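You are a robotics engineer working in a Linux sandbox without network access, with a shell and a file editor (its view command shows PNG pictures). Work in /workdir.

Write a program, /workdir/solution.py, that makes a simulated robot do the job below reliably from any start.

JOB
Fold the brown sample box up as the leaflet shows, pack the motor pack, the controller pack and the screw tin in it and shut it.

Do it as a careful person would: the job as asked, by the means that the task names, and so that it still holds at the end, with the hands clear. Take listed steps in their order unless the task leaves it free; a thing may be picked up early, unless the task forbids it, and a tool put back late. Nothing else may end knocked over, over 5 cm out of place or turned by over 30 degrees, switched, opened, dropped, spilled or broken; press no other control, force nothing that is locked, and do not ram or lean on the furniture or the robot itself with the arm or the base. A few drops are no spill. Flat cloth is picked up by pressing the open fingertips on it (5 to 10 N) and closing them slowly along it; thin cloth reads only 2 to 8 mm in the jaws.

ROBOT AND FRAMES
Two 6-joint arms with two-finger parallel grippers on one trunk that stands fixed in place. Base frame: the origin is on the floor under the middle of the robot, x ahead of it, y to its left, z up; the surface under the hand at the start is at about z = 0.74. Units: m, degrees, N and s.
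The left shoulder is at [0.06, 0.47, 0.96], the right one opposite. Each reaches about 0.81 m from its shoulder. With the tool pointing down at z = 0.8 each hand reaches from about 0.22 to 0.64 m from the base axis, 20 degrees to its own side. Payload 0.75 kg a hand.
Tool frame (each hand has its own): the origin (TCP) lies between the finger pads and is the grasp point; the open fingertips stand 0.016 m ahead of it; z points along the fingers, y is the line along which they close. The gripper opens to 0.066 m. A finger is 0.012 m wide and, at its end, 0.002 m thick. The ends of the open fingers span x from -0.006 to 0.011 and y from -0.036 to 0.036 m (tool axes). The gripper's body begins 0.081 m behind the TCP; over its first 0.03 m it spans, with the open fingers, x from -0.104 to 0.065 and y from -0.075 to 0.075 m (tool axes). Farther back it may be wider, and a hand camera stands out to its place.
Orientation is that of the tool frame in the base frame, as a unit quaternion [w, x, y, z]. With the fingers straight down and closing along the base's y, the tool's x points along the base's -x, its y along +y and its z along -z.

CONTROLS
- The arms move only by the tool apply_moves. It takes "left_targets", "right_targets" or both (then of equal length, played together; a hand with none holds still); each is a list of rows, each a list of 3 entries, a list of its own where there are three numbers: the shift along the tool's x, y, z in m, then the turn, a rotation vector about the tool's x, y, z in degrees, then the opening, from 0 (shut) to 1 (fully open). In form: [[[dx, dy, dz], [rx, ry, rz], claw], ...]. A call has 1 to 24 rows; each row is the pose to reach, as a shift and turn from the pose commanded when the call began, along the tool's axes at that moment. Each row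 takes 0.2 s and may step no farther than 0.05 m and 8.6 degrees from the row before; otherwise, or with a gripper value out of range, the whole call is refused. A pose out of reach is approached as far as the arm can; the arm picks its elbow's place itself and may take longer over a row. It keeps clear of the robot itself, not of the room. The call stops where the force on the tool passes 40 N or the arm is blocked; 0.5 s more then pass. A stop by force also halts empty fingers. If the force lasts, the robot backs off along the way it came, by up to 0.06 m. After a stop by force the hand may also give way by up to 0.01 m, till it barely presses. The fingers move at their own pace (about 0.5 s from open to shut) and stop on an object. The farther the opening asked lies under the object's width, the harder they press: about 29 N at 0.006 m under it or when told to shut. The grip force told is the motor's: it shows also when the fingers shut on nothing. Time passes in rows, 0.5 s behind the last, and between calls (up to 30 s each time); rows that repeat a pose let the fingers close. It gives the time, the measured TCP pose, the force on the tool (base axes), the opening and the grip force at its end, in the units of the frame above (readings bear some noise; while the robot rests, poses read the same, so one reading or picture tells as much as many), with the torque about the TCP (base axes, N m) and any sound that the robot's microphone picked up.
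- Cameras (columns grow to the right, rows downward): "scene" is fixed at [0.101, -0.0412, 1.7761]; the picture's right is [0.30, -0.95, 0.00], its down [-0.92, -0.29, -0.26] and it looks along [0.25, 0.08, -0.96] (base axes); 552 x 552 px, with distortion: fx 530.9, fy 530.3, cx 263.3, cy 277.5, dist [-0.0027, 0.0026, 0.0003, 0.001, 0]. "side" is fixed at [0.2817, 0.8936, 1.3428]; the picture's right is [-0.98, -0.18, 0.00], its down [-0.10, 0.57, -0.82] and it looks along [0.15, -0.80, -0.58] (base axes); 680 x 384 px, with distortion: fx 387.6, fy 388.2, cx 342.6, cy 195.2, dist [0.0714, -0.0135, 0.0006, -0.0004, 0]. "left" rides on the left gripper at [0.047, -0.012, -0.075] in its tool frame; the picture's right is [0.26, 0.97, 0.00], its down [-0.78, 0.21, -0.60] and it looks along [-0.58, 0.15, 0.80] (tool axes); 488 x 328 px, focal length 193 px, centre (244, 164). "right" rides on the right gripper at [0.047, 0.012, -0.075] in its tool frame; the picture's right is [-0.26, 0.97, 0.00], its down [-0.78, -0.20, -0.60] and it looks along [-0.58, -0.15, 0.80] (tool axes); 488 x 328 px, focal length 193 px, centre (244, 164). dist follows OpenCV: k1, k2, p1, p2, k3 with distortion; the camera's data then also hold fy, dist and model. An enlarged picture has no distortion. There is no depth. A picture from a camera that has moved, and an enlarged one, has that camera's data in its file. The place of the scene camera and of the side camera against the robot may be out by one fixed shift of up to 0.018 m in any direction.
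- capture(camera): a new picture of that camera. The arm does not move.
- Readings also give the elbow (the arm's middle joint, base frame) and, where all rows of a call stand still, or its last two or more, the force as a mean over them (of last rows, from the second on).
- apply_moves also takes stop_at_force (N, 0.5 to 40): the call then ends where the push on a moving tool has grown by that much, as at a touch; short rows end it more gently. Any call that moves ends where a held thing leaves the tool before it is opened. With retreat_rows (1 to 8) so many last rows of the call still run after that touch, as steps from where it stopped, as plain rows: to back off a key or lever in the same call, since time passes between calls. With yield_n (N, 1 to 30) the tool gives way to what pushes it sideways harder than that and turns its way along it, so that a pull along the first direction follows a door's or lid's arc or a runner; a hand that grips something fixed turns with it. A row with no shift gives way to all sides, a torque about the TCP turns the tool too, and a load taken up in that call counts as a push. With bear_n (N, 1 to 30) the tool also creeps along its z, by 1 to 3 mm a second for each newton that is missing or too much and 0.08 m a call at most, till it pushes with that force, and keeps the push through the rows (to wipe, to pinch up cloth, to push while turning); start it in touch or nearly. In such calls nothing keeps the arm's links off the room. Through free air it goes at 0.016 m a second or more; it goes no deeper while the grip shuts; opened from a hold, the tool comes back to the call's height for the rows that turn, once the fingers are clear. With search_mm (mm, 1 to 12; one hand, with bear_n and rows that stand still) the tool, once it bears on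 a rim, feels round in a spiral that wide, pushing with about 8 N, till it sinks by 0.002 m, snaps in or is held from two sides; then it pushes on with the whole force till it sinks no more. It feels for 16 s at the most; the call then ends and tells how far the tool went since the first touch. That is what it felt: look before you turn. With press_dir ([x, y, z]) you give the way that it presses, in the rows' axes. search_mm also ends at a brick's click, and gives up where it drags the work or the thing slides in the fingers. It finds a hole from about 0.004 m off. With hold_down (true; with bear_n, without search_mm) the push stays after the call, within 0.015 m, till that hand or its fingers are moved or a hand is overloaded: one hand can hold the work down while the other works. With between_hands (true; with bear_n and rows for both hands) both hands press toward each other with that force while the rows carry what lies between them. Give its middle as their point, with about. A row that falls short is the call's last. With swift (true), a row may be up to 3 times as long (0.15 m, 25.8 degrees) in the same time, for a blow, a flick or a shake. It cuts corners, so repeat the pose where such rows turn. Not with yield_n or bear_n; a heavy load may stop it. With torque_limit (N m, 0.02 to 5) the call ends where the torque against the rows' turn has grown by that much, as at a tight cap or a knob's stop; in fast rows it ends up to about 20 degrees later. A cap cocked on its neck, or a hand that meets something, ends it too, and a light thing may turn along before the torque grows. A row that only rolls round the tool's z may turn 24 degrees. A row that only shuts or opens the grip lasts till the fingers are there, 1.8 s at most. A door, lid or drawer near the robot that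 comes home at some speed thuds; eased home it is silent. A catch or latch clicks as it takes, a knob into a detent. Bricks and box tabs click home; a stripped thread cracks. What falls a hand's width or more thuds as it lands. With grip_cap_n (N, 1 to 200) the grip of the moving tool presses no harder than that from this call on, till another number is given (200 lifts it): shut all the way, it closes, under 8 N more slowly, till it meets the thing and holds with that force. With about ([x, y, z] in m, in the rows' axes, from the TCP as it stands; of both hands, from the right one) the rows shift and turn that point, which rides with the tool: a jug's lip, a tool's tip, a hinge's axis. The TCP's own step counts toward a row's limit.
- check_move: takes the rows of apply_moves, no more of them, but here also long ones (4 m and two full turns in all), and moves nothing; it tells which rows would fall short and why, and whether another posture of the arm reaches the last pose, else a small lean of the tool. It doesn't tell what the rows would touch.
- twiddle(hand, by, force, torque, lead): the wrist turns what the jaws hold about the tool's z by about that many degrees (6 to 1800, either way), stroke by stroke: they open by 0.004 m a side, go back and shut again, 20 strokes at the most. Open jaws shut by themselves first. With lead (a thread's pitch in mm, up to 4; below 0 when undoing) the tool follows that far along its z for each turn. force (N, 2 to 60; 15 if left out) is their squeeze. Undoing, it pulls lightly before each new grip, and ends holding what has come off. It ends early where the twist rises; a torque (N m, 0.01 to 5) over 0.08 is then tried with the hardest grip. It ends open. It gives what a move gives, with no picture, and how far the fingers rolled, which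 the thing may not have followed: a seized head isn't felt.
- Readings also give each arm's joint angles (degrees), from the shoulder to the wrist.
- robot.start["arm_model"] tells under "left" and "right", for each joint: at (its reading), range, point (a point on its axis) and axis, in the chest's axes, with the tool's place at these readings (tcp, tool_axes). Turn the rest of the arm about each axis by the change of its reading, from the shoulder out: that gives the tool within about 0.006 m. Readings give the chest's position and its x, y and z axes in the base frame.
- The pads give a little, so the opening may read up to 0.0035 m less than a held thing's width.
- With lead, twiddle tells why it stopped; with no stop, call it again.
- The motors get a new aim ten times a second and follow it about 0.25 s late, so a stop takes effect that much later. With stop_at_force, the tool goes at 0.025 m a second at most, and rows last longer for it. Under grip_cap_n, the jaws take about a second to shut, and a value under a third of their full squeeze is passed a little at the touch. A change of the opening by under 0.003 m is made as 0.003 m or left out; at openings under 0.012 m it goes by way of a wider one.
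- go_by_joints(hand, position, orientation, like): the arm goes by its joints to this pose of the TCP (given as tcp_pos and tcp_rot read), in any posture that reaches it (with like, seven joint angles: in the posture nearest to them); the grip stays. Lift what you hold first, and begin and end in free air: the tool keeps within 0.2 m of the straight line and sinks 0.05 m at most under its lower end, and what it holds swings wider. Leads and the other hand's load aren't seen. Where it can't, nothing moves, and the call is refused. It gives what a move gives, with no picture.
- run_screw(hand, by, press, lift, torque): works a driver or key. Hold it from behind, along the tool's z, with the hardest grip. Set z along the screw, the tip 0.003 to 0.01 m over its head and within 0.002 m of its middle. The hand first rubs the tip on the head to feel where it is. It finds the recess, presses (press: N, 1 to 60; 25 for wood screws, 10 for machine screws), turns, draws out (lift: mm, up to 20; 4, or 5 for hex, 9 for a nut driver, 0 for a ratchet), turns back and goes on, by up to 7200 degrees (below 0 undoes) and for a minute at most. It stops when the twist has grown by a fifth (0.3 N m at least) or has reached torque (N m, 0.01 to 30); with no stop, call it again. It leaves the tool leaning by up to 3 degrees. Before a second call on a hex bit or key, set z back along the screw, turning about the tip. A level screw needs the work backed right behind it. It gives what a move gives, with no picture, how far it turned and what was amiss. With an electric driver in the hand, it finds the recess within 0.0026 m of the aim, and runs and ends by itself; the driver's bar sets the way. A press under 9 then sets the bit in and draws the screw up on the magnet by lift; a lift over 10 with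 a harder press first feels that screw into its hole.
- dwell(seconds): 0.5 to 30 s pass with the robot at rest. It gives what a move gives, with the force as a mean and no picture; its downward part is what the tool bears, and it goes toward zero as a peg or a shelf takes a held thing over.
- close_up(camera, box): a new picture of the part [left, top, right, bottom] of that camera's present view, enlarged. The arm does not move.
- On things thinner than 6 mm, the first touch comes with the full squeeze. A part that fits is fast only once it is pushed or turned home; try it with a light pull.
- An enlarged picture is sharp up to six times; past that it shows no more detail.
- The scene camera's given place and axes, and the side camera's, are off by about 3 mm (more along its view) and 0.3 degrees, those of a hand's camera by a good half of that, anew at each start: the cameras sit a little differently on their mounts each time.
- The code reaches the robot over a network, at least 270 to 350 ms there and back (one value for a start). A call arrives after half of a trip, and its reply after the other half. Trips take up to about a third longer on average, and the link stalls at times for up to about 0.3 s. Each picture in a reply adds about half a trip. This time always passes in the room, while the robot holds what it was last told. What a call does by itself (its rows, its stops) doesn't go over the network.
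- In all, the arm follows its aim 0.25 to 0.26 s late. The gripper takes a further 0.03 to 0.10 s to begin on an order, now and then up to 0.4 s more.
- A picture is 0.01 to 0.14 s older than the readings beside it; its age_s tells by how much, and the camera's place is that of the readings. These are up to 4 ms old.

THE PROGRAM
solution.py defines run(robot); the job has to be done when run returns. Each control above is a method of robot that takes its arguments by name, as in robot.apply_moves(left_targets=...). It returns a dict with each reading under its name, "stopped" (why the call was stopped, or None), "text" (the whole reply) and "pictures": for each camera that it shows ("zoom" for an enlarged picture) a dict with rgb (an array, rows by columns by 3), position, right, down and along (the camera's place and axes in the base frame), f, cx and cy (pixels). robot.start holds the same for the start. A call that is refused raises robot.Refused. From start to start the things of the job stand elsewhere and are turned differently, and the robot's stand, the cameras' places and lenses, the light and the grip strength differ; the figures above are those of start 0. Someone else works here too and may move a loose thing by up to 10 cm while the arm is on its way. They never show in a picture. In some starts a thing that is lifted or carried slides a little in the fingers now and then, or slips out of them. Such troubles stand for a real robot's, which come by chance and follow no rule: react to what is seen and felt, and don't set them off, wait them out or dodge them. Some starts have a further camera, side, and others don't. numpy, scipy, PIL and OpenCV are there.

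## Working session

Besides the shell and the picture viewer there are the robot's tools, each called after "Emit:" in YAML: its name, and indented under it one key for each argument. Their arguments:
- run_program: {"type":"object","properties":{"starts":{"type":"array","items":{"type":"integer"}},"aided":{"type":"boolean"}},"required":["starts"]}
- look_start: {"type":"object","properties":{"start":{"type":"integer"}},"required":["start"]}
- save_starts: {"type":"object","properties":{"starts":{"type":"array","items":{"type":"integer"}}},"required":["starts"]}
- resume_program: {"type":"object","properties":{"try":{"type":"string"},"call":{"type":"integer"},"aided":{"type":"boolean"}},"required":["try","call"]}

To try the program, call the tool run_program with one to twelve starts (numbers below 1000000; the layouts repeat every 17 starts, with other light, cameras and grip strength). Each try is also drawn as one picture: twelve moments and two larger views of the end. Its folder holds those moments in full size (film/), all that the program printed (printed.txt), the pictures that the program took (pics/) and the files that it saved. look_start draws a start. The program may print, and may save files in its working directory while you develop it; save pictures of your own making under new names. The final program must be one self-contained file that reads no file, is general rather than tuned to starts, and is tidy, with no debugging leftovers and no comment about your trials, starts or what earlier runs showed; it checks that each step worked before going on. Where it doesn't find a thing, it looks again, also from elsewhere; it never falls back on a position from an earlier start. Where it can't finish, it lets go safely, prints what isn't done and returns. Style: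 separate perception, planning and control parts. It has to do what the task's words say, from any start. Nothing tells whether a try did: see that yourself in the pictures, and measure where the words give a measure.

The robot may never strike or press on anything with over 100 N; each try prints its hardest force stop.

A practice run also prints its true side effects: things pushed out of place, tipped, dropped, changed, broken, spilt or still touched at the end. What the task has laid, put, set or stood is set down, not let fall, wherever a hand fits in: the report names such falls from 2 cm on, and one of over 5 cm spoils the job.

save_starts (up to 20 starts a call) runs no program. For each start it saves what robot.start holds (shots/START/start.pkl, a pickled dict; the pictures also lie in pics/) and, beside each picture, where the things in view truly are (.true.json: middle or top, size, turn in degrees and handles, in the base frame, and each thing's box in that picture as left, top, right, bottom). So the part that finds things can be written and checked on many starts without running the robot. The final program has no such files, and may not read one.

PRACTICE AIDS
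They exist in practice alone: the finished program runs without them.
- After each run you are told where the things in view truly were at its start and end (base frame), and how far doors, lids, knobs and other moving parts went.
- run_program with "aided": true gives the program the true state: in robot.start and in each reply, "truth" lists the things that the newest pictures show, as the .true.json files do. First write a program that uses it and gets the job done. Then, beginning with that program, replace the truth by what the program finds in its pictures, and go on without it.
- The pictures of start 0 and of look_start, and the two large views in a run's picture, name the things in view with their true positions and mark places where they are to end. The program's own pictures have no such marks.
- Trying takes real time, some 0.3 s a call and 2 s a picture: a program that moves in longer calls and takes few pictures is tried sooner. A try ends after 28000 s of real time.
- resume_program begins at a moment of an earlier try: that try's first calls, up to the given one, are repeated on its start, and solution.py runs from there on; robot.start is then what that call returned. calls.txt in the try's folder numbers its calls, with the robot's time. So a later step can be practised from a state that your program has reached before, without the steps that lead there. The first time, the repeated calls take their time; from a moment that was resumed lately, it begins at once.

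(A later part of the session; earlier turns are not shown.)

```bash
cd /workdir; cat src/2_perception.py
```

```text
# =============================================================================
# Perception
# =============================================================================


class Picture:
    """A picture with its camera. Colours are relative to the table's."""

    def __init__(self, data, white=None):
        self.position = vec(*data["position"])
        self.axes = np.array([data["right"], data["down"], data["along"]], float)
        self.focal = vec(data["f"], data.get("fy", data["f"]))
        self.centre = vec(data["cx"], data["cy"])
        self.distortion = data.get("dist")
        self.size = vec(*data["rgb"].shape[1::-1])
        colour = cv2.GaussianBlur(data["rgb"].astype(np.float32), (0, 0), 0.7)
        self.white = self.table_colour(colour) if white is None else white
        self.colour = colour / self.white.astype(np.float32)
        self.light = self.colour.mean(2)
        self.warmth = (self.colour[..., 0] - self.colour[..., 2]) / (3 * self.light + 0.1)

    def table_colour(self, colour):
        """The usual colour of what is bright and not brown in the working area."""
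        x, y = np.meshgrid(np.arange(0.24, 0.56, 0.005), np.arange(-0.3, 0.5, 0.005))
        seen = self.sample(colour, np.stack([x, y, np.full_like(x, TABLE)], -1)).reshape(-1, 3)
        light = seen.sum(1)
        plain = (light > 0) & (seen[:, 0] - seen[:, 2] < 0.08 * light)
        if plain.sum() < 30:
            return np.full(3, np.percentile(colour, 90))
        return np.median(seen[plain & (light >= 0.75 * np.percentile(light[plain], 90))], 0)

    def moved(self, error):
        """The same picture, with its camera shifted and turned (radians) by `error`."""
        picture = copy(self)
        picture.position = self.position + error[:3]
        picture.axes = self.axes @ Rotation.from_rotvec(error[3:]).as_matrix().T
        return picture

    def project(self, points):
        """Pixel positions; points behind the camera land far outside."""
        local = (points - self.position) @ self.axes.T
        x, y = np.moveaxis(local[..., :2] / np.maximum(local[..., 2:], 1e-6), -1, 0).clip(-3, 3)
        if self.distortion is not None:
            k1, k2, p1, p2, k3 = self.distortion
            r = np.minimum(x * x + y * y, 1.5)
            gain = 1 + r * (k1 + r * (k2 + r * k3))
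            x, y = (x * gain + 2 * p1 * x * y + p2 * (r + 2 * x * x),
                    y * gain + 2 * p2 * x * y + p1 * (r + 2 * y * y))
        return np.stack([x, y], -1) * self.focal + self.centre

    def sample(self, image, points):
        """Values of an image where the points show; zero outside."""
        pixels = (self.project(points) - 0.5).astype(np.float32)
        grid = pixels.reshape(-1, pixels.shape[-2], 2)
        values = cv2.remap(image, grid, None, cv2.INTER_LINEAR)
        return values.reshape(pixels.shape[:-1] + image.shape[2:])

    def pixel_size(self, points):
        return np.abs((points - self.position) @ self.axes[2]) / self.focal[0]

    def shows(self, points, border=4):
        """Whether points lie within the picture and are not behind the robot's stand."""
        pixels = self.project(points)
        inside = ((pixels > border) & (pixels < self.size - border)).all(-1)
        for height in (STAND_UNDER, STAND_TOP):
            share = (height - points[..., 2]) / (self.position[2] - points[..., 2] + 1e-9)
            crossing = points[..., 0] + share * (self.position[0] - points[..., 0])
            inside &= (crossing > STAND_FRONT) | (share > 1) | (share < 0)
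        return inside

    def is_card(self):
        return (self.warmth > 0.1) & (self.light > 0.22)

    def is_table(self):
        return (np.abs(self.warmth + 0.015) < 0.033) & (self.light > 0.66)

    def card_evidence(self):
        plain = (self.warmth < 0.06) & (self.light > 0.55)
        return self.is_card().astype(np.float32) - plain


class TopView:
    """A grid on a level plane: rows run along the base's y, columns along its x."""

    def __init__(self, x_range, y_range, step, height=TABLE):
        self.corner, self.step = vec(x_range[0], y_range[0]), step
        x, y = np.meshgrid(np.arange(*x_range, step), np.arange(*y_range, step))
        self.points = np.stack([x, y, np.full_like(x, height)], -1)

    @classmethod
    def around(cls, place, half, step, height=TABLE):
        return cls((place.x - half, place.x + half), (place.y - half, place.y + half), step, height)

    def fill(self, polygons):
        """A mask of the convex hulls of the given sets of points."""
        mask = np.zeros(self.points.shape[:2], np.uint8)
        for polygon in polygons:
            cells = np.round(16 * (polygon[:, :2] - self.corner) / self.step).astype(np.int32)
            cv2.fillConvexPoly(mask, cv2.convexHull(cells), 1, shift=4)
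        return mask

    def match(self, image, pattern):
        """How well a square pattern fits with its middle on each cell."""
        scores = cv2.filter2D(image, -1, pattern, borderType=cv2.BORDER_CONSTANT)
        return scores / np.abs(pattern).sum()

    def best_place(self, evidence, shapes, yaws, radius, allowed=None, ignored=()):
        """Where shapes lie best on positive evidence with negative evidence round them."""
        cells = int(radius / self.step)
        frame = TopView.around(Place(0, 0, 0), (cells + 0.25) * self.step, self.step)
        frame.corner = np.full(2, -cells * self.step)
        band = np.ones((2 * int(0.012 / self.step) + 1,) * 2, np.uint8)
        best = (-1, None)
        for yaw in yaws:
            turn = rot_z(yaw)[:2, :2].T
            inside = frame.fill([shape @ turn for shape in shapes])
            inside = cv2.morphologyEx(inside, cv2.MORPH_CLOSE, np.ones((3, 3), np.uint8))
            pattern = 2.0 * inside - cv2.erode(inside, band) - cv2.dilate(inside, band)
            pattern *= 1 - frame.fill([shape @ turn for shape in ignored])
            scores = self.match(evidence, pattern.astype(np.float32))
            if allowed is not None:
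                scores[~allowed] = -1
            cell = np.unravel_index(scores.argmax(), scores.shape)
            if scores[cell] > best[0]:
                best = (scores[cell], Place(*self.points[cell][:2], yaw))
        return best


def cast_on_table(picture, points, height=TABLE):
    """Where the camera sees the points against a level plane."""
    share = (picture.position[2] - height) / np.maximum(picture.position[2] - points[:, 2:], 0.02)
    return picture.position + share * (points - picture.position)


# ----------------------------------------------------------------- the room

class Leaflet(Place):
    """The middle of the leaflet's foot; it leans back along its own x."""

    WIDTH, HEIGHT, LEAN, DEPTH = 0.425, 0.28, 27, 0.17

    def corners(self):
        back = self.HEIGHT * np.tan(np.radians(self.LEAN))
        return self.to_base([(x, side * self.WIDTH / 2, z) for side in (1, -1)
                             for x, z in ((0, 0), (back, self.HEIGHT), (self.DEPTH, 0))])

    def clearance(self, points):
        x, y, z = np.moveaxis(self.to_own(points), -1, 0)
        gaps = np.stack([z * sin(self.LEAN) - x * cos(self.LEAN), np.abs(y) - self.WIDTH / 2,
                         z - self.HEIGHT])
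        return np.linalg.norm(np.maximum(gaps, 0), axis=0) + np.minimum(gaps.max(0), 0)


def find_leaflet(picture):
    view = TopView((0.3, 0.95), (-0.45, 0.8), 0.0025)
    cream = (picture.warmth > 0.02) & (picture.warmth < 0.08) & (picture.light > 0.8)
    evidence = picture.sample(cream.astype(np.float32) - picture.is_table(), view.points)

    def strip(front, back, half):
        return np.array([(front, -half), (back, -half), (back, half), (front, half)])

    def search(yaws):
        return view.best_place(evidence, [strip(0, 0.06, Leaflet.WIDTH / 2)], yaws, 0.25,
                               ignored=[strip(0.025, 0.1, 0.3)])

    score, place = search(search(np.arange(-48, 49, 3))[1].yaw + np.arange(-2, 2.1, 0.5))
    return Leaflet(*place) if score > 0.4 else None


class TableTop:
    """The part of the table that pictures show, as a convex polygon."""

    def __init__(self, pictures):
        view = TopView((0.1, 0.9), (-0.7, 0.8), 0.004)
        mask = np.zeros(view.points.shape[:2], bool)
        for picture in pictures:
            steep = unit(picture.position - view.points)[..., 2] > 0.65
            mask |= steep & (picture.sample(picture.is_table().astype(np.float32), view.points) > 0.5)
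        mask = cv2.morphologyEx(mask.astype(np.uint8), cv2.MORPH_OPEN, np.ones((5, 5), np.uint8))
        _, labels, stats, _ = cv2.connectedComponentsWithStats(mask)
        large = 1 + np.flatnonzero(stats[1:, cv2.CC_STAT_AREA] > 0.1 * stats[1:, cv2.CC_STAT_AREA].max())
        hull = cv2.convexHull(view.points[np.isin(labels, large)][:, :2].astype(np.float32))
        corners = cv2.approxPolyDP(hull, 0.005, True)[:, 0].astype(float)
        along = unit(np.roll(corners, -1, 0) - corners)
        self.inward = np.c_[-along[:, 1], along[:, 0]]
        self.offsets = dot(self.inward, corners)

    def depth(self, points):
        """How far inside the polygon the points lie."""
        return (points[..., :2] @ self.inward.T - self.offsets).min(-1)


# ------------------------------------------------------------------ the box

class BoxModel:
    """The panels of the box at a place, folded by the given angles."""

    NAMES = list(PANELS)
    CORNERS = max(len(panel.outline) for panel in PANELS.values())

    def __init__(self, place, angles):
        self.place, self.angles = place, angles
        frames = panel_frames(place, angles)
        self.turns = np.array([frames[name][0] for name in self.NAMES])
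        self.shifts = np.array([frames[name][1] for name in self.NAMES])

    def from_flat(self, panel, points):
        return apply(self.turns[panel], points) + self.shifts[panel]

    def panel_corners(self):
        return [self.from_flat(index, np.vstack([np.insert(panel.outline, 2, z, 1) for z in (0, CARD)]))
                for index, panel in enumerate(PANELS.values())]

    def first_hit(self, eye, targets):
        """The panel that each ray from the eye meets first (-1: none), and how far away."""
        rays = np.einsum("pji,nj->npi", self.turns, unit(targets - eye))
        eyes = np.einsum("pji,pj->pi", self.turns, eye - self.shifts)
        nearest = np.full(rays.shape[:2], np.inf)
        for face in (0, CARD):
            far = (face - eyes[:, 2]) / np.where(rays[..., 2] == 0, 1e-9, rays[..., 2])
            flat = eyes[:, :2] + far[..., None] * rays[..., :2]
            outside = (np.einsum("npi,pki->npk", flat, RIMS.normals) > RIMS.offsets).any(-1)
            nearest = np.minimum(nearest, np.where(outside | (far < 0), np.inf, far))
        return np.where(np.isfinite(nearest.min(1)), nearest.argmin(1), -1), nearest.min(1)

    def crease_motion(self, name, panels, points):
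        """How points on the given panels move when a crease folds on by one radian."""
        index = self.NAMES.index(name)
        axis = self.turns[index] @ crease_axis(PANELS[name])
        moved = np.cross(axis, points - self.from_flat(index, PANELS[name].hinge))
        return moved * RIMS.hangs_on[panels, index][:, None]


class Rims:
    """The edges of the flat panels: as half planes, and as points with outward directions."""

    def __init__(self, spacing=0.004):
        names = BoxModel.NAMES
        self.normals = np.zeros((len(names), BoxModel.CORNERS, 2))
        self.offsets = np.ones((len(names), BoxModel.CORNERS))
        self.hangs_on = np.eye(len(names), dtype=bool)
        rows = []
        for index, panel in enumerate(PANELS.values()):
            if panel.parent:
                self.hangs_on[index] |= self.hangs_on[names.index(panel.parent)]
            for side, (a, b) in enumerate(zip(panel.outline, np.roll(panel.outline, -1, 0))):
                length, along = np.linalg.norm(b - a), unit(b - a)
                out = vec(along[1], -along[0])
                self.normals[index, side], self.offsets[index, side] = out, out @ a
                if length > 0.009:
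                    spots = np.linspace(0.003, length - 0.003, int(length / spacing))
                    rows += [(index, *(a + s * along), CARD / 2, *out, 0) for s in spots]
        rows = np.array(rows)
        self.panel, self.point, self.out = rows[:, 0].astype(int), rows[:, 1:4], rows[:, 4:]


RIMS = Rims()
Edges = namedtuple("Edges", "panel point normal offset sigma expected")


def peak(values):
    """For each row: where its largest value lies, between the samples, and that value."""
    at = np.clip(values.argmax(1), 1, values.shape[1] - 2)
    before, top, after = (values[np.arange(len(at)), at + k] for k in (-1, 0, 1))
    return at + np.clip(0.5 * (before - after) / np.minimum(before - 2 * top + after, -1e-6), -1, 1), top


def outline_edges(picture, model, reach):
    """Measures how far the box's outline against the table lies from the model's."""
    point = model.from_flat(RIMS.panel, RIMS.point)
    out, face = apply(model.turns[RIMS.panel], RIMS.out), model.turns[RIMS.panel][..., 2]
    normal = unit(np.cross(np.cross(face, out), point - picture.position))
    normal *= np.sign(dot(normal, out))[:, None]
    point = point + face * np.sign(dot(normal, face))[:, None] * CARD / 2
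    keep = picture.shows(point) & (picture.pixel_size(point) * picture.focal[0] > 0.04)
    for gap in (0.0012, 0.004):
        keep[keep] = model.first_hit(picture.position, (point + gap * normal)[keep])[0] < 0
    panel, point, normal = RIMS.panel[keep], point[keep], normal[keep]
    if not keep.any():
        return Edges(panel, point, normal, np.zeros(0), np.zeros(0), 0)

    step = np.maximum(picture.pixel_size(point), 0.0004) / 2
    count = int(np.clip(reach / np.median(step), 5, 90)) + 6
    spots = point[:, None] + (np.arange(-count, count + 1) * step[:, None])[..., None] * normal[:, None]
    warmth, light = picture.sample(picture.warmth, spots), picture.sample(picture.light, spots)
    drop = (warmth[:, :-4] - warmth[:, 4:])[:, 4:-4]
    card_to_table = ((warmth[:, :-12] > 0.09) & (light[:, :-12] > 0.2)
                     & (warmth[:, 12:] < 0.07) & (light[:, 12:] > 0.42))
    at, strength = peak(np.where(card_to_table, drop, 0))
    found = strength > 0.035
    offset = (at - count + 6) * step
    in_sight = (light[:, count - 6] > 0.3) & (light[:, count + 6] > 0.42)
    return Edges(panel[found], point[found], normal[found], offset[found],
                 (0.0003 + step)[found], (in_sight | found).sum())


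Fit = namedtuple("Fit", "place angles errors information matched expected")


def fit_box(views, place, angles, creases=(), place_sigma=0.02, reaches=(0.01, 0.005, 0.003, 0.002)):
    """Fits the box's place, some of its creases and the cameras' errors to pictures.

    `views` holds pictures, each with the usual shift and turn (radians) of its camera.
    """
    own = 3 + len(creases)
    sigma = np.r_[place_sigma, place_sigma, place_sigma / 0.15, np.full(len(creases), 0.3),
                  np.repeat([view[1:] for view in views], 3)]
    state = np.zeros(len(sigma))

    def current():
        turned = {name: angles[name] + np.degrees(state[3 + k]) for k, name in enumerate(creases)}
        return Place(place.x + state[0], place.y + state[1], place.yaw + np.degrees(state[2])), angles | turned

    for reach in reaches:
        model = BoxModel(*current())
        rows, offsets, sigmas, expected = [], [], [], 0
        for k, view in enumerate(views):
            columns = slice(own + 6 * k, own + 6 * k + 6)
            picture = view[0].moved(state[columns])
            edges = outline_edges(picture, model, reach)
            row = np.zeros((len(edges.offset), len(state)))
            row[:, :2] = edges.normal[:, :2]
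            row[:, 2] = np.cross(edges.point - model.place.origin, edges.normal)[:, 2]
            for column, name in enumerate(creases, 3):
                row[:, column] = dot(model.crease_motion(name, edges.panel, edges.point), edges.normal)
            row[:, columns] = -np.c_[edges.normal, np.cross(edges.point - picture.position, edges.normal)]
            rows, offsets, sigmas = rows + [row], offsets + [edges.offset], sigmas + [edges.sigma]
            expected += edges.expected
        rows, offsets, sigmas = np.vstack(rows), np.concatenate(offsets), np.concatenate(sigmas)
        change = np.zeros(len(state))
        for width in np.geomspace(reach / 2, reach / 8, 6):
            # Neighbouring points of an edge err alike, so each counts only in part.
            scale = np.hypot(sigmas, width)
            weights = 0.2 / scale**2 / (1 + ((offsets - rows @ change) / scale)**2)**2
            information = rows.T @ (rows * weights[:, None])
            change = np.linalg.solve(information + np.diag(sigma**-2.0),
                                     rows.T @ (weights * offsets) - state / sigma**2)
        state += change
    matched = (np.abs(offsets - rows @ change) < 0.0005 + 1.5 * sigmas).sum()
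    return Fit(*current(), state[own:].reshape(-1, 6), information, matched, expected)


def search_box(picture, place, angles, distance, turn, step=0.004):
    """Looks for the box within `distance` and `turn` of a place, by its shape alone."""
    model = BoxModel(place, angles)
    shapes = [place.to_own(cast_on_table(picture, corners))[:, :2] for corners in model.panel_corners()]
    radius = np.linalg.norm(np.vstack(shapes), axis=1).max() + 0.02
    view = TopView.around(place, distance + radius, step)
    evidence = picture.sample(picture.card_evidence(), view.points)
    allowed = np.linalg.norm(view.points - place.origin, axis=-1) < distance
    yaws = place.yaw + np.arange(-turn, turn + 1, 3)
    return view.best_place(evidence, shapes, yaws, radius, allowed)


def calibrate(scene_pictures, hand_views, misalignments, place):
    """Finds the errors of the scene camera and of both arms from pictures of the flat blank.

    `hand_views` holds (hand, joint angles, picture). Sets the terms of the
    misalignments; returns the blank's place, the scene camera's error and how
    many views of each hand were of use.
    """
    scene_sigma = vec(0.01, 0.01, 0.01, 0.005, 0.005, 0.005)
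    place_sigma = vec(0.05, 0.05, 0.2)
    state = np.zeros(45)
    for attempt in range(4):
        scene_error = state[3:9] * scene_sigma
        shift = state[:3] * place_sigma
        blank = Place(place.x + shift[0], place.y + shift[1], place.yaw + np.degrees(shift[2]))
        views = [(None, picture.moved(scene_error), slice(3, 9), np.diag(scene_sigma))
                 for picture in scene_pictures]
        for hand, joints, picture in hand_views:
            arm, first = misalignments[hand], 9 + 18 * HANDS.index(hand)
            picture = picture.moved(arm.camera_error(joints, picture.position))
            views.append((hand, picture, slice(first, first + 18), arm.camera_jacobian(joints, picture.position)))
        rows, values, used = [], [], dict.fromkeys((None,) + HANDS, 0)
        for hand, picture, columns, jacobian in views:
            measured = locate_camera(picture, blank, rough=hand is not None and attempt == 0)
            if measured is None:
                continue
            error, information = measured
            row = np.zeros((6, len(state)))
            row[:, columns] = jacobian
            row[:2, :2] = -np.eye(2) * place_sigma[:2]
            row[:, 2] = -np.r_[np.cross(UP, picture.position - blank.origin), UP] * place_sigma[2]
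            slack = vec(4e-4, 4e-4, 4e-4, 1.5e-3, 1.5e-3, 1.5e-3) if hand else np.full(6, 1e-4)
            whiten = np.linalg.inv(np.linalg.cholesky(np.linalg.inv(information) + np.diag(slack**2)))
            rows.append(whiten @ row)
            values.append(whiten @ error)
            used[hand] += 1
        if not rows:
            break
        rows, values, change = np.array(rows), np.array(values), np.zeros(len(state))
        for _ in range(8):
            weights = 1 / (1 + ((values - rows @ change)**2).mean(1) / 4)
            change = np.linalg.solve(np.einsum("v,vki,vkj->ij", weights, rows, rows) + np.eye(len(state)),
                                     np.einsum("v,vki,vk->i", weights, rows, values) - state)
        state += change
        print("calib", attempt, used, np.sqrt(((values - rows @ change)**2).mean(1)).round(1))  # DEV
        for k, hand in enumerate(HANDS):
            misalignments[hand].terms = state[9 + 18 * k:27 + 18 * k].copy()
    shift = state[:3] * place_sigma
    blank = Place(place.x + shift[0], place.y + shift[1], place.yaw + np.degrees(shift[2]))
    return blank, state[3:9] * scene_sigma, used


def locate_camera(picture, blank, rough):
    """The error of a camera's place against the flat blank, and how well it is known."""
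    start = np.zeros(6)
    if rough:
        seen = search_box(picture, blank, {}, 0.06, 9, step=0.005)[1]
        start[:3] = blank.to_base(seen.to_own(picture.position)) - picture.position
        start[5] = np.radians(blank.yaw - seen.yaw)
    reaches = (0.025, 0.018, 0.012) * rough + (0.012, 0.008, 0.005, 0.003, 0.002)
    fit = fit_box([(picture.moved(start), 0.02, 0.1)], blank, {}, place_sigma=1e-7, reaches=reaches)
    if fit.matched < max(30, 0.6 * fit.expected):
        return None
    turn = Rotation.from_rotvec(fit.errors[0, 3:]) * Rotation.from_rotvec(start[3:])
    prior = np.diag(np.repeat([0.02, 0.1], 3)**-2)
    return np.r_[start[:3] + fit.errors[0, :3], turn.as_rotvec()], fit.information[3:, 3:] + prior


# ---------------------------------------------------------------- the things

def edge_field(colour, blur):
    """Edge directions as doubled angles, with a length of about 1 on any clear edge."""
    colour = cv2.GaussianBlur(colour, (0, 0), blur)
    dx, dy = (cv2.Sobel(colour, -1, *order, scale=blur / 8) for order in ((1, 0), (0, 1)))
    field = np.dstack([(dx * dx - dy * dy).mean(2), (2 * dx * dy).mean(2)])
    return field / ((dx * dx + dy * dy).mean(2, keepdims=True) + 0.02**2)


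def doubled(directions):
    x, y = np.moveaxis(unit(directions), -1, 0)
    return np.stack([x * x - y * y, 2 * x * y], -1)


def item_rim(name):
    """Points round a thing's top, and the outward directions there."""
    corners = item_outline(name)
    points, outs = [], []
    for a, b in zip(corners, np.roll(corners, -1, 0)):
        count = max(2, int(np.linalg.norm(b - a) / 0.005))
        points += [a + (b - a) * (k + 0.5) / count for k in range(count)]
        outs += [unit(vec(b[1] - a[1], a[0] - b[0]))] * count
    return np.insert(points, 2, ITEMS[name].height, 1), np.insert(outs, 2, 0, 1)


def fit_item(picture, name, place, floor=0.0, span=0.015, turn=180):
    """The best place near the given one for a thing's visible edges, and a score up to 1."""
    rim, outs = item_rim(name)
    turn = min(turn, ITEMS[name].period / 2) * (name != "screw tin")
    for step, turn_step in ((0.0025, 7.5), (0.001, 2.5), (0.0005, 1)):
        field = edge_field(picture.colour, max(0.8, 0.5 * step / picture.pixel_size(place.origin)))
        offsets = np.arange(-span, span + 1e-6, step)
        shifts = np.array([(x, y, floor) for x in offsets for y in offsets])
        best = (-1, place)
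        for yaw in place.yaw + turn_step * np.arange(-(turn // turn_step), turn // turn_step + 1):
            top, out = Place(place.x, place.y, yaw).to_base(rim), outs @ rot_z(yaw).T
            facing = dot(out, picture.position - top) > 0
            points = np.vstack([top, top[facing] - ITEMS[name].height * UP])
            along = np.cross(UP, np.vstack([out, out[facing]]))
            wanted = -doubled(picture.project(points + 0.001 * along) - picture.project(points))
            shown = picture.shows(points)
            agreement = dot(picture.sample(field, points + shifts[:, None]), wanted)
            scores = agreement[:, shown].sum(1) / max(shown.sum(), 0.75 * len(points))
            if scores.max() > best[0]:
                best = (scores.max(), Place(*(shifts[scores.argmax(), :2] + place[:2]), yaw))
        place, span, turn = best[1], step, min(turn, turn_step)
    return best


def search_items(picture, names, table, covers):
    """Finds things anywhere on the table. `covers` are the corners of what else stands there."""
    view = TopView((0.15, 0.76), (-0.56, 0.5), 0.002, TABLE + 0.021)
    hidden = view.fill([cast_on_table(picture, corners, TABLE + 0.021) for corners in covers]) > 0
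    field = edge_field(picture.sample(picture.colour, view.points), 1.2)
    field[hidden | ~picture.shows(view.points)] = 0
    barred = hidden | (table.depth(view.points) < -0.03)
    candidates = []
    for name in names:
        rim, outs = item_rim(name)
        scores = np.zeros(hidden.shape)
        for yaw in np.arange(0, ITEMS[name].period, 7.5):
            pattern = np.zeros((2, 49, 49), np.float32)
            column, row = np.round(rim @ rot_z(yaw).T / view.step + 24).astype(int).T[:2]
            pattern[:, row, column] = doubled((outs @ rot_z(yaw).T)[:, :2]).T / len(rim)
            scores = np.maximum(scores, sum(cv2.filter2D(field[..., k], -1, pattern[k]) for k in (0, 1)))
        scores[barred] = 0
        for _ in range(4):
            point = view.points[np.unravel_index(scores.argmax(), scores.shape)]
            if scores.max() > 0.25:
                candidates.append((*fit_item(picture, name, Place(*point[:2], 0)), name))
            scores[np.linalg.norm(view.points - point, axis=-1) < 0.025] = 0
    found = {}
    print("items", [(n[:3], round(float(s), 2)) for s, p, n in candidates])  # DEV
    for score, place, name in sorted(candidates, reverse=True):
        if name not in found and all(place.distance(other, 0) > 0.038 for _, other in found.values()):
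            found[name] = score, place
    return found
```

```bash
cd /workdir; cat src/3_paths.py
```

```text
# =============================================================================
# Planning: the hands' paths, each in the frame of the thing that is handled
# =============================================================================

# A point of a path. `push` is the force that the tool's point `at` is to put on
# the work; the soft arm is sent beyond the point by as much as that takes.
Way = namedtuple("Way", "position turn claw push at")
MM = 0.001


def way(point, turn, claw, push=(0, 0, 0), at=TIP):
    """The way that brings the tool's point `at` to `point`."""
    return Way(vec(*point) - turn @ at, turn, claw, vec(*push), at)


def fingertip(side, gap):
    return TIP + vec(0, side * gap / 2, 0)


def raised(point, height, **changes):
    return point._replace(position=point.position + height * UP, push=np.zeros(3), **changes)


def placed(place, ways):
    return [Way(place.to_base(w.position), place.turn @ w.turn, w.claw, place.turn @ w.push, w.at)
            for w in ways]


def gripper_points(position, turn, claw):
    """Points on the hand's surface, the fingers first."""
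    fingers = [(0.002 + side_x * (0.006 + 0.15 * back), side_y * (claw / 2 + 0.003 + 0.36 * back), 0.016 - back)
               for back in (0, 0.015, 0.035, 0.065) for side_x in (1, -1) for side_y in (1, -1)]
    body = [(x, side * y, z) for side in (1, -1) for x, y, z in (
        (0.022, 0.075, -0.081), (-0.022, 0.075, -0.081), (0.022, 0.075, -0.111), (-0.022, 0.075, -0.111),
        (-0.06, 0.025, -0.081), (-0.104, 0.025, -0.081), (-0.125, 0.025, -0.125), (-0.125, 0.025, -0.16),
        (0.065, 0.03, -0.075), (0.075, 0.03, -0.12), (0.045, 0.04, -0.2), (-0.045, 0.04, -0.2))]
    return position + np.array(fingers + body) @ turn.T


def thinned(points, cell):
    return points[np.unique(np.round(points / cell), axis=0, return_index=True)[1]]


class Path:
    """One way to do a piece of work: a hand, and the legs of its path by name."""

    def __init__(self, hand, **legs):
        self.hand, self.legs = hand, legs
        ways = [w for leg in legs.values() for w in leg]
        self.first = ways[0]
        keys = [ways[0]]
        for w in ways[1:]:
            turned = np.trace(keys[-1].turn.T @ w.turn) < 1 + 2 * cos(20)
            if turned or np.linalg.norm(w.position - keys[-1].position) > 0.025 or w is ways[-1]:
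                keys.append(w)
        self.positions = np.array([w.position for w in keys])
        self.turns = np.array([w.turn for w in keys])
        self.swept = thinned(np.vstack([gripper_points(*w[:3]) for w in ways]), 0.02)


def toward_work(hand):
    """The rough azimuth from a shoulder to the box."""
    return -50 if hand == "left" else 50


def leaning(hand, tilt):
    """Tilts the fingers away from the shoulder, which lets the arm reach farther."""
    return from_rotvec(rot_z(toward_work(hand)) @ vec(0, -tilt, 0))


# -------------------------------------------- panels that lie on the table

def springs_back_to(angle):
    """Where a crease comes to rest after it was bent this far."""
    return max(0.0, 0.555 * angle - 4.7)


class Astride(Path):
    """The open hand astride a crease.

    The inner fingertip holds the blank down at `foot`, measured outward from the
    crease; the outer one works the panel round as the hand shuts and rolls.
    """

    def __init__(self, hand, flip, name, along, length, roll):
        self.flip, self.name, self.length, self.roll = flip, name, length, roll
        panel = PANELS[name]
        self.frame = rot_z(panel.out)
        self.hinge = panel.hinge * (1, 1, 0) + self.frame @ vec(0, along, 0)
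        self.first_inset = min(FULL - length - 0.0055, 0.018)
        super().__init__(hand, reach=[self.way(-self.first_inset, -2, FULL, lift=0.07),
                                      self.way(-self.first_inset, -3, FULL),
                                      self.way(-0.026, roll / 2, 0.055),
                                      self.way(-0.026, roll, 0.05), self.way(-0.026, roll, 0.01)])

    def way(self, foot, roll, gap, claw=None, press=0, pull=0, lift=0):
        point = self.hinge + self.frame @ vec(foot, 0, CARD + lift + 0.002 * max(0, sin(roll)))
        turn = self.frame @ rot_y(-roll) @ DOWN @ rot_z(90 * self.flip)
        return way(point, turn, gap if claw is None else claw, self.frame @ vec(-pull, 0, -press),
                   fingertip(-self.flip, gap))

    def to_edge(self, inset, angle):
        """From the inner fingertip to the panel's edge: outward and upward."""
        return inset + self.length * cos(angle), self.length * sin(angle) - CARD

    def lift_arc(self, inset):
        """(roll, gap, angle) while the outer fingertip carries the panel's edge."""
        arc = []
        for angle in np.r_[np.arange(0.3, 4, 0.8), np.arange(4.5, 10, 1.4), np.arange(11, 90, 2.8)]:
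            out, up = self.to_edge(inset, angle)
            if atan(up, out) > self.roll or angle - atan(up, out) > 24:
                break
            arc.append((atan(up, out), np.hypot(out, up) - 0.001, angle))
        return arc

    def turn_arc(self, inset, start):
        """The same for a raised panel, whose edge lies higher up on the finger."""
        arc, height = [], self.to_edge(inset, start)[1]
        for angle in np.arange(start, 130, 4.0):
            out, up = self.to_edge(inset, angle)
            gap = np.sqrt(max(out**2 + up**2 - height**2, 1e-4))
            roll = atan(up, out) - atan(height, gap)
            if arc and (roll > self.roll or angle - roll > 58):
                break
            arc.append((roll, gap, angle))
        return arc

    def gap_for(self, inset, angle, roll):
        """The opening at which the outer finger holds the panel at an angle."""
        foot = vec(-inset, CARD / 2 + 0.002 * sin(roll))
        across, down = vec(cos(roll), sin(roll)), vec(sin(roll), -cos(roll))
        outside = vec(sin(angle), -cos(angle))
        edge = self.length * vec(cos(angle), sin(angle)) + CARD / 2 * outside
        if angle - roll < 90 and (edge - foot) @ down < 0:
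            return (edge - foot) @ across
        return (CARD / 2 - outside @ foot) / (outside @ across)

    def overfold_arc(self, inset, start, roll, gap, goal):
        """(roll, gap) on to beyond the upright, in steps that the gripper can make, and the end angle."""
        most, first_roll, arc = self.roll + 1, roll, []
        end = min(goal, 90 + most + np.degrees(np.arcsin((inset * cos(most) - CARD / 2) / self.length)))
        for angle in np.arange(start, min(125, goal - 4), 0.5):
            wanted = np.clip(angle - 62, first_roll, most)
            narrower = self.gap_for(inset, angle, wanted)
            if gap - narrower >= 0.0032:
                gap = narrower
            elif wanted - roll < 4:
                continue
            roll = wanted
            arc.append((roll, gap))
        roll = min(most, max(first_roll, end - 62))
        last = self.gap_for(inset, end, roll)
        return arc + [(roll, (gap + last) / 2), (roll, last)], end


def astride_paths(hand, name, along, length, roll):
    return [Astride(hand, flip, name, along, length, roll) for flip in (1, -1)]


def drag_paths():
    """Both fingertips press on the base, so that the flat blank slides along."""
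    def path(hand, tilt, spin):
        turn = rot_z(toward_work(hand)) @ rot_y(-tilt) @ DOWN @ rot_z(spin)
        touch = way((0, 0.03, CARD + 0.006 * sin(tilt)), turn, FULL)
        return Path(hand, hover=[raised(touch, 0.015)], grip=[touch],
                    hold=[touch._replace(push=vec(0, 0, -6))],
                    leave=[touch, raised(touch, 0.008), raised(touch, 0.07)])
    return [path(*choice) for choice in product(HANDS, (0, 20), (0, 180))]


def hold_paths(hand, y):
    """The shut fingers hold the blank down."""
    def path(spin):
        touch = way((0, y, 0.006), leaning(hand, 20) @ rot_z(toward_work(hand)) @ DOWN @ rot_z(spin), 0)
        return Path(hand, hover=[raised(touch, 0.012)], hold=[touch, touch._replace(push=vec(0, 0, -16))],
                    leave=[touch, raised(touch, 0.01), raised(touch, 0.1)])
    return [path(spin) for spin in (0, 180)]


# ------------------------------------------------------ panels that stand

def side_grip_path(hand, sign, y, tilt, spin, press):
    """Pinches a raised side wall from above."""
    turn = rot_x(-tilt if hand == "left" else tilt) @ DOWN @ rot_z(spin)

    def at(z, claw, out=0, down=0):
        return way((sign * (0.0915 + out), y, z), turn, claw, (0, 0, -down))

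    return Path(hand, hover=[at(0.066, 0.045, 0.007)],
                grip=[at(0.017, 0.045, 0.007), at(0.017, 0.012, 0.001), at(0.017, 0.012)],
                shut=[at(0.017, 0)], hold=[at(0.017, 0, down=press)],
                leave=[at(0.017, 0)] + [at(0.017, 0.03, 0.005)] * 3 + [at(0.09, 0.03, 0.005)])


def carry_paths(side):
    return [side_grip_path(hand, SIDES[side], 0, tilt, spin, 0)
            for tilt, hand, spin in product((0, 25), HANDS, (90, -90))]


def ear_paths(hand, sign_x, sign_y):
    """The fingers fork over an ear and turn it in, far enough to outlast its spring."""
    hinge = vec(sign_x * 0.0915, sign_y * 0.0735, 0)

    def path(tilt, spin):
        def at(angle, z=0.014, claw=0.009, out=0):
            swing = rot_z(sign_x * sign_y * angle)
            return way(hinge + swing @ vec(sign_x * (out - 0.003), sign_y * 0.036, z),
                       leaning(hand, tilt) @ swing @ DOWN @ rot_z(spin), claw)

        return Path(hand, hover=[at(0, 0.066, 0.045, 0.011)],
                    turn=[at(0, claw=0.045, out=0.011), at(0, claw=0.022, out=0.007), at(0)]
                    + [at(angle) for angle in np.linspace(0, 150, 25)],
                    leave=[at(angle) for angle in np.linspace(150, 85, 11)]
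                    + [at(80, claw=0.02)] * 2 + [at(80, 0.07, 0.02)])
    return [path(*choice) for choice in product((0, 8, 15), (90, -90))]


def tuck_paths(sign):
    """One finger stays outside the side wall; the other sweeps the back ear flat against it."""
    def path(tilt, spin):
        turn = leaning("left", tilt) @ DOWN @ rot_z(spin)

        def at(inner, y, outer=2.5, z=14, claw=None):
            return way(MM * vec(sign * (91.5 + (outer + inner) / 2), 73.5 + y, z), turn,
                       MM * (outer - inner if claw is None else claw))

        arc = [at(-33 * sin(a) - 2, 33 * cos(a) + 10 * sin(a)**0.5 * (a < 150), np.interp(a, (130, 160), (12, 2.5)))
               for a in np.arange(70, 166, 8.0)]
        return Path("left", hover=[at(-26, 36, 22, 64)],
                    sweep=[at(-26, 36, 22), at(-32, 30, 14)] + arc + [at(-6, -32, claw=0)] * 4,
                    leave=[at(-20, -28, 4), at(-32, -8, 5), at(-34, 16, 6), at(-34, 20, 14), at(-34, 20, 14, 68)])
    return [path(*choice) for choice in product((0, 8, 15), (90, -90))]


# ----------------------------------------------------------- the front wall
# Points here are in mm, with y counted from the front wall's crease.

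def front_wall_point(wall, up):
    """A point on the outside of the front wall."""
    return vec(0, 1.5) + up * vec(-cos(wall), sin(wall)) - 1.5 * vec(sin(wall), cos(wall))


def inner_wall_point(wall, rolled, along=36):
    """A point on the inner wall's outside, once that has rolled so far over the front wall."""
    def direction(angle):
        return vec(-cos(angle), sin(angle))

    top = vec(0, 1.5) + 49.5 * direction(wall) + 7 * direction(wall + rolled * (0.25 + 0.25 * (rolled / 180)**2))
    return top + along * direction(wall + rolled) - 1.5 * vec(sin(wall + rolled), cos(wall + rolled))


def roll_paths():
    """One fingertip raises the front wall and rolls the inner wall over it and down.

    The other finger goes round the far corner meanwhile and then backs the front wall.
    """
    def path(spin):
        side = 1 if spin == 0 else -1

        def at(point, tilt, swing=0, gap=0, claw=None, push=(0, 0, 0)):
            turn = rot_x(tilt) @ rot_z(swing) @ DOWN @ rot_z(spin)
            low_corner = -np.sign(turn[2, 0]) * 0.005 * np.clip(swing / 20, 0, 1)
            return way(MM * (vec(*point) - (0, 76.5, 0)), turn, MM * (gap if claw is None else claw), push,
                       fingertip(side, MM * gap) + (low_corner, 0, 0))

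        def between(point, other, push):
            x, y, z = vec(*point) - other
            return at(point, atan(z, y), atan(-x, np.hypot(y, z)), min(66, np.linalg.norm((x, y, z))), push=push)

        def on_inner(wall, rolled, along=36):
            return vec(64, *inner_wall_point(wall, rolled, along))

        def beside(rolled, x, back, below, push, wall=89):
            point = on_inner(wall, rolled)
            return between(point, vec(x, point[1] - back, point[2] - below), push)

        return Path(
            "right", hover=[at((0, -115, 14), 45)],
            lift=[at((0, y, z), 45) for y, z in ((-113, 2.5), (-99, 2.5), (-94, 20), (-85, 36), (-64, 62), (-38, 82))]
            + [at((25, -12, 90), 45, 20, 20), at(on_inner(88, 30, 38), 45, 50, 60)],
            over=[beside(45, 116, 24, 27, (0, 1, -1)), beside(60, 116, 24, 29, (0, 1, -2)),
                  beside(70, 114, 24, 29, (0, 1, -2))] + [beside(72, x, 24, 29, (0, 1, -2)) for x in (108, 102, 96, 91)],
            down=[beside(90, 91, 24, 29, (-1, 0, -3)), beside(110, 91, 24, 27, (-1, 0, -3)),
                  beside(130, 91, 21, 21, (-1, 0, -3), 88), beside(147, 91, 18, 16, (-1, -1, -3), 86)],
            round=[between(on_inner(86, 147), vec(*other), (0, -2, -3))
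                   for other in ((99, 8, 10), (101, -4, 9), (99, -14, 9), (85, -16, 9), (64, -14, 12))]
            + [between(on_inner(88, 152), vec(64, *front_wall_point(88, 16)), (0, 0, -2))],
            pinch=[at((64, 25, 17), 5, 0, 28), at((64, 22, 14), -5, 0, 26), at((64, 17, 15), -1, 0, 20, 14),
                   at((64, 12, 16), 3, 0, 14, 6), at((64, 8.5, 16), 3, 0, 10, 0)],
            leave=[at((64, 3.5, 16), 3, claw=26)] * 3 + [at((64, 3.5, 90), 3, claw=26)])
    return [path(spin) for spin in (0, 180)]


def seat_paths(sign):
    """Pinches the double wall low down at a tab, so that the tabs come over their slots."""
    def path(tilt, spin):
        def at(z, claw, down=0):
            return way((sign * 0.05, -0.0715, z), rot_y(-tilt) @ DOWN @ rot_z(spin), claw, (0, 0, -down))

        return Path("right", hover=[at(0.066, 0.03)], grip=[at(0.006, 0.03), at(0.006, 0.02)], shut=[at(0.006, 0)],
                    press=[at(0.006, 0, 5)], leave=[at(0.006, 0.025)] * 3 + [at(0.07, 0.025)])
    return [path(*choice) for choice in product((0, 8), (0, 180))]


def top_press_paths():
    """Both fingertips bear on the top of the double wall."""
    def path(spin):
        touch = way((0, -0.073, 0.056), rot_x(35) @ DOWN @ rot_z(spin), FULL)
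        return Path("right", hover=[raised(touch, 0.012)], hold=[touch, touch._replace(push=vec(0, 0, -14))],
                    leave=[touch, raised(touch, 0.01), raised(touch, 0.05)])
    return [path(spin) for spin in (90, -90)]


# ------------------------------------------------------------------ the lid
# Points here are (y, z) in mm; `off` is the distance from the panel's middle plane, outward.

def along_panel(start, slope, along, off):
    return start + along * vec(cos(slope), sin(slope)) + off * vec(sin(slope), -cos(slope))


def on_back(back, along, off):
    return along_panel(vec(76.5, 1.5), back, along, off)


def on_lid(back, lid, along, off):
    return along_panel(on_back(back, 49.2, 0), back + lid, along, off)


def on_flap(back, lid, flap, along, off):
    return along_panel(on_lid(back, lid, 142.7, 0), back + lid + flap, along, off)


def front_grip_paths():
    def path(tilt, spin):
        def at(z, claw, down=0):
            return way((0.03, -0.0735, z), rot_y(-tilt) @ DOWN @ rot_z(spin), claw, (0, 0, -down))

        return Path("right", hover=[at(0.07, 0.03)], grip=[at(0.02, 0.03), at(0.02, 0.018)], shut=[at(0.02, 0)],
                    hold=[at(0.02, 0, 6)], leave=[at(0.02, 0)] + [at(0.02, 0.03)] * 3 + [at(0.1, 0.03)])
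    return [path(*choice) for choice in product((0, 12), (0, 180))]


def raise_paths(flap=45):
    """Takes the lid by its flap and breaks its two creases in, so that it stays ajar."""
    def path(top, tilt, spin):
        def at(back, lid, bend, claw=0, along=14, off=0):
            return way(MM * vec(-40, *on_flap(back, lid, bend, along, off)),
                       rot_x(back + lid + bend - 90) @ rot_y(-tilt) @ DOWN @ rot_z(spin), claw)

        keys = np.array([(0, 0, flap), (3, 30, flap - 15), (5, 64, flap - 20), (top - 12, 12, flap - 20),
                         (0.55 * top - 4, 28, flap - 10)])
        swing = [at(*angles) for a, b, count in zip(keys, keys[1:], (6, 7, 12, 8))
                 for angles in np.linspace(a, b, count)[1:]]
        return Path("left", hover=[at(*keys[0], 0.024, 70, -3)],
                    grip=[at(*keys[0], 0.024, off=-3)] + [at(*keys[0], 0.012)] * 2, shut=[at(*keys[0])],
                    swing=swing, leave=[at(*keys[-1], 0.02)] * 3 + [at(*keys[-1], 0.02, 70)])
    return [path(*choice) for choice in product((97, 87, 77), (0, 15), (0, 180))]


def lid_push_paths(back=18, lid=19):
    """One fingertip pushes the lid over while the other keeps the back wall upright."""
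    def path(tilt, spin):
        def astride(first, second, push):
            y, z = second - first
            gap = MM * min(np.hypot(y, z), 66)
            return way(MM * vec(0, *first), rot_x(atan(z, y)) @ rot_y(-tilt) @ DOWN @ rot_z(spin), gap, push,
                       fingertip(-1 if spin == 0 else 1, gap))

        def one(wall, angle, along, off, slope=66, push=0):
            point = on_lid(wall, angle, along, off)
            return astride(point, point + 40 * vec(cos(slope), -sin(slope)), (0, -push, 0))

        def both(angle, along, push=4, down=2):
            return astride(on_lid(90, angle, along, 2.5), on_back(90, 38, 2.5), (0, -push, -down))

        hover = one(back, lid, 140, 30)
        return Path(
            "left", hover=[hover._replace(position=hover.position + (0, 0.06, 0)), hover],
            up=[one(back, lid, 118, 14), one(back + 8, lid + 3, 118, 2.5), one(40, 24, 118, 2.5),
                one(55, 28, 110, 2.5, push=0.5)],
            wall=[one(70, 28, 70, 2.5, push=1), one(82, 28, 40, 2.5, push=2), both(35, 28, down=1)],
            wings=[both(40, 30), both(46, 36), both(52, 44), both(60, 50), both(69, 52)],
            slack=[both(69, 52, 0.3)], meet=[both(69, 52, 1.5)], bend=[both(70, 52, 5)],
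            enter=[both(77, 52, 5, 3)], lower=[both(82, 52, 2, 5)], home=[both(88, 52, 1)],
            leave=[one(90, 70, 52, 25, 35)])
    return [path(*choice) for choice in product((0, 15, 30), (0, 180))]


def flap_push_paths(flap=45):
    """The shut fingers back the tray, then guide the flap in behind the front wall."""
    def path(tilt, spin):
        def at(point, slope=48, push=(0, 0, 0)):
            return way(MM * vec(0, *point), rot_x(slope) @ rot_y(-tilt) @ DOWN @ rot_z(spin), 0, push)

        def at_flap(lid, bend, push=0, off=3):
            return at(on_flap(90, lid, bend, 24, off), push=push * vec(0, -cos(lid + bend), -sin(lid + bend)))

        return Path(
            "right", hover=[at((-100, 45))], stop=[at((-80, 32))],
            over=[at((-120, 45)), at((-135, 100)), at((-105, 132)), at_flap(67, flap, off=16)],
            meet=[at_flap(68, flap), at_flap(69, 60, 1), at_flap(69, 75, 2)],
            bend=[at_flap(69, 90, 4), at_flap(70, 106, 5.5)], enter=[at_flap(74, 105, 5.5), at_flap(77, 102, 5)],
            lower=[at((-80, 66))], top=[at((-80, 100), 30), at(on_lid(90, 78, 128, 14), 25)],
            home=[at(on_lid(90, 84, 128, 3), 25, (0, 0, -2)), at(on_lid(90, 90, 128, 3), 25, (0, 0, -3))],
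            leave=[at(on_lid(90, 90, 128, 6), 25), at(on_lid(90, 90, 128, 50), 25)])
    return [path(*choice) for choice in product((0, 15), (0, 180))]


# ---------------------------------------------------------------- the things
# These paths are in a frame under the thing's middle, turned so that the fingers close along y.

SLOTS = {"motor pack": (-0.036, 0.026), "controller pack": (0.042, 0.012), "screw tin": (-0.03, -0.03)}


def grasp_path(hand, tilt, claw=FULL):
    height = 0.005 + 0.007 * abs(sin(tilt))
    touch = way((np.tan(np.radians(tilt)) * (0.011 - height), 0, height), rot_y(-tilt) @ DOWN, claw)
    return Path(hand, hover=[raised(touch, 0.06)], grip=[touch])


def nudge_path(hand, tilt, height):
    """Presses on a thing's top, so that it slides along."""
    touch = way((0, 0, height + 0.006 * abs(sin(tilt))), rot_y(-tilt) @ DOWN, 0.016)
    return Path(hand, hover=[raised(touch, 0.03)], grip=[touch], hold=[touch._replace(push=vec(0, 0, -5))],
                leave=[touch, raised(touch, 0.008), raised(touch, 0.05)])


def slot_paths(name):
    def path(tilt, spin):
        touch = way((*SLOTS[name], 0.01), rot_z(spin) @ rot_y(-tilt) @ DOWN, 0.06)
        return Path("right", lower=[raised(touch, 0.06), touch])
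    return [path(*choice) for choice in product((0, 10, -10), (90, -90))]


def calibration_views(hand, blank, shift):
    """Hand poses, unlike each other and like those of the work, from which the blank shows."""
    if hand == "left":
        views = [(0.35, 0.15, 0.15, 0, 0, -70), (0.34, 0.08, 0.12, -15, 15, 0), (0.37, 0.05, 0.13, -10, 0, 90),
                 (0.36, -0.04, 0.12, -40, 10, 70), (0.34, -0.08, 0.12, -45, 20, 0), (0.37, -0.08, 0.14, -30, 0, -80)]
    else:
        views = [(0.37, 0.05, 0.14, 40, 0, 80), (0.35, 0.08, 0.12, 50, 20, 0), (0.37, 0.04, 0.12, 45, 10, -80),
                 (0.37, -0.05, 0.13, 30, 0, -60), (0.34, -0.05, 0.13, 35, 15, 0), (0.35, -0.12, 0.16, 15, 0, 70),
                 (0.4, -0.22, 0.22, 0, 0, 0)]
    x_shift = np.clip(blank.x - 0.38, 0, 0.08)
    return [Way(vec(x + x_shift, y + blank.y * (hand == "left"), z + shift),
                rot_x(about_x) @ rot_y(about_y) @ DOWN @ rot_z(spin), FULL, np.zeros(3), TIP)
            for x, y, z, about_x, about_y, spin in views]
```

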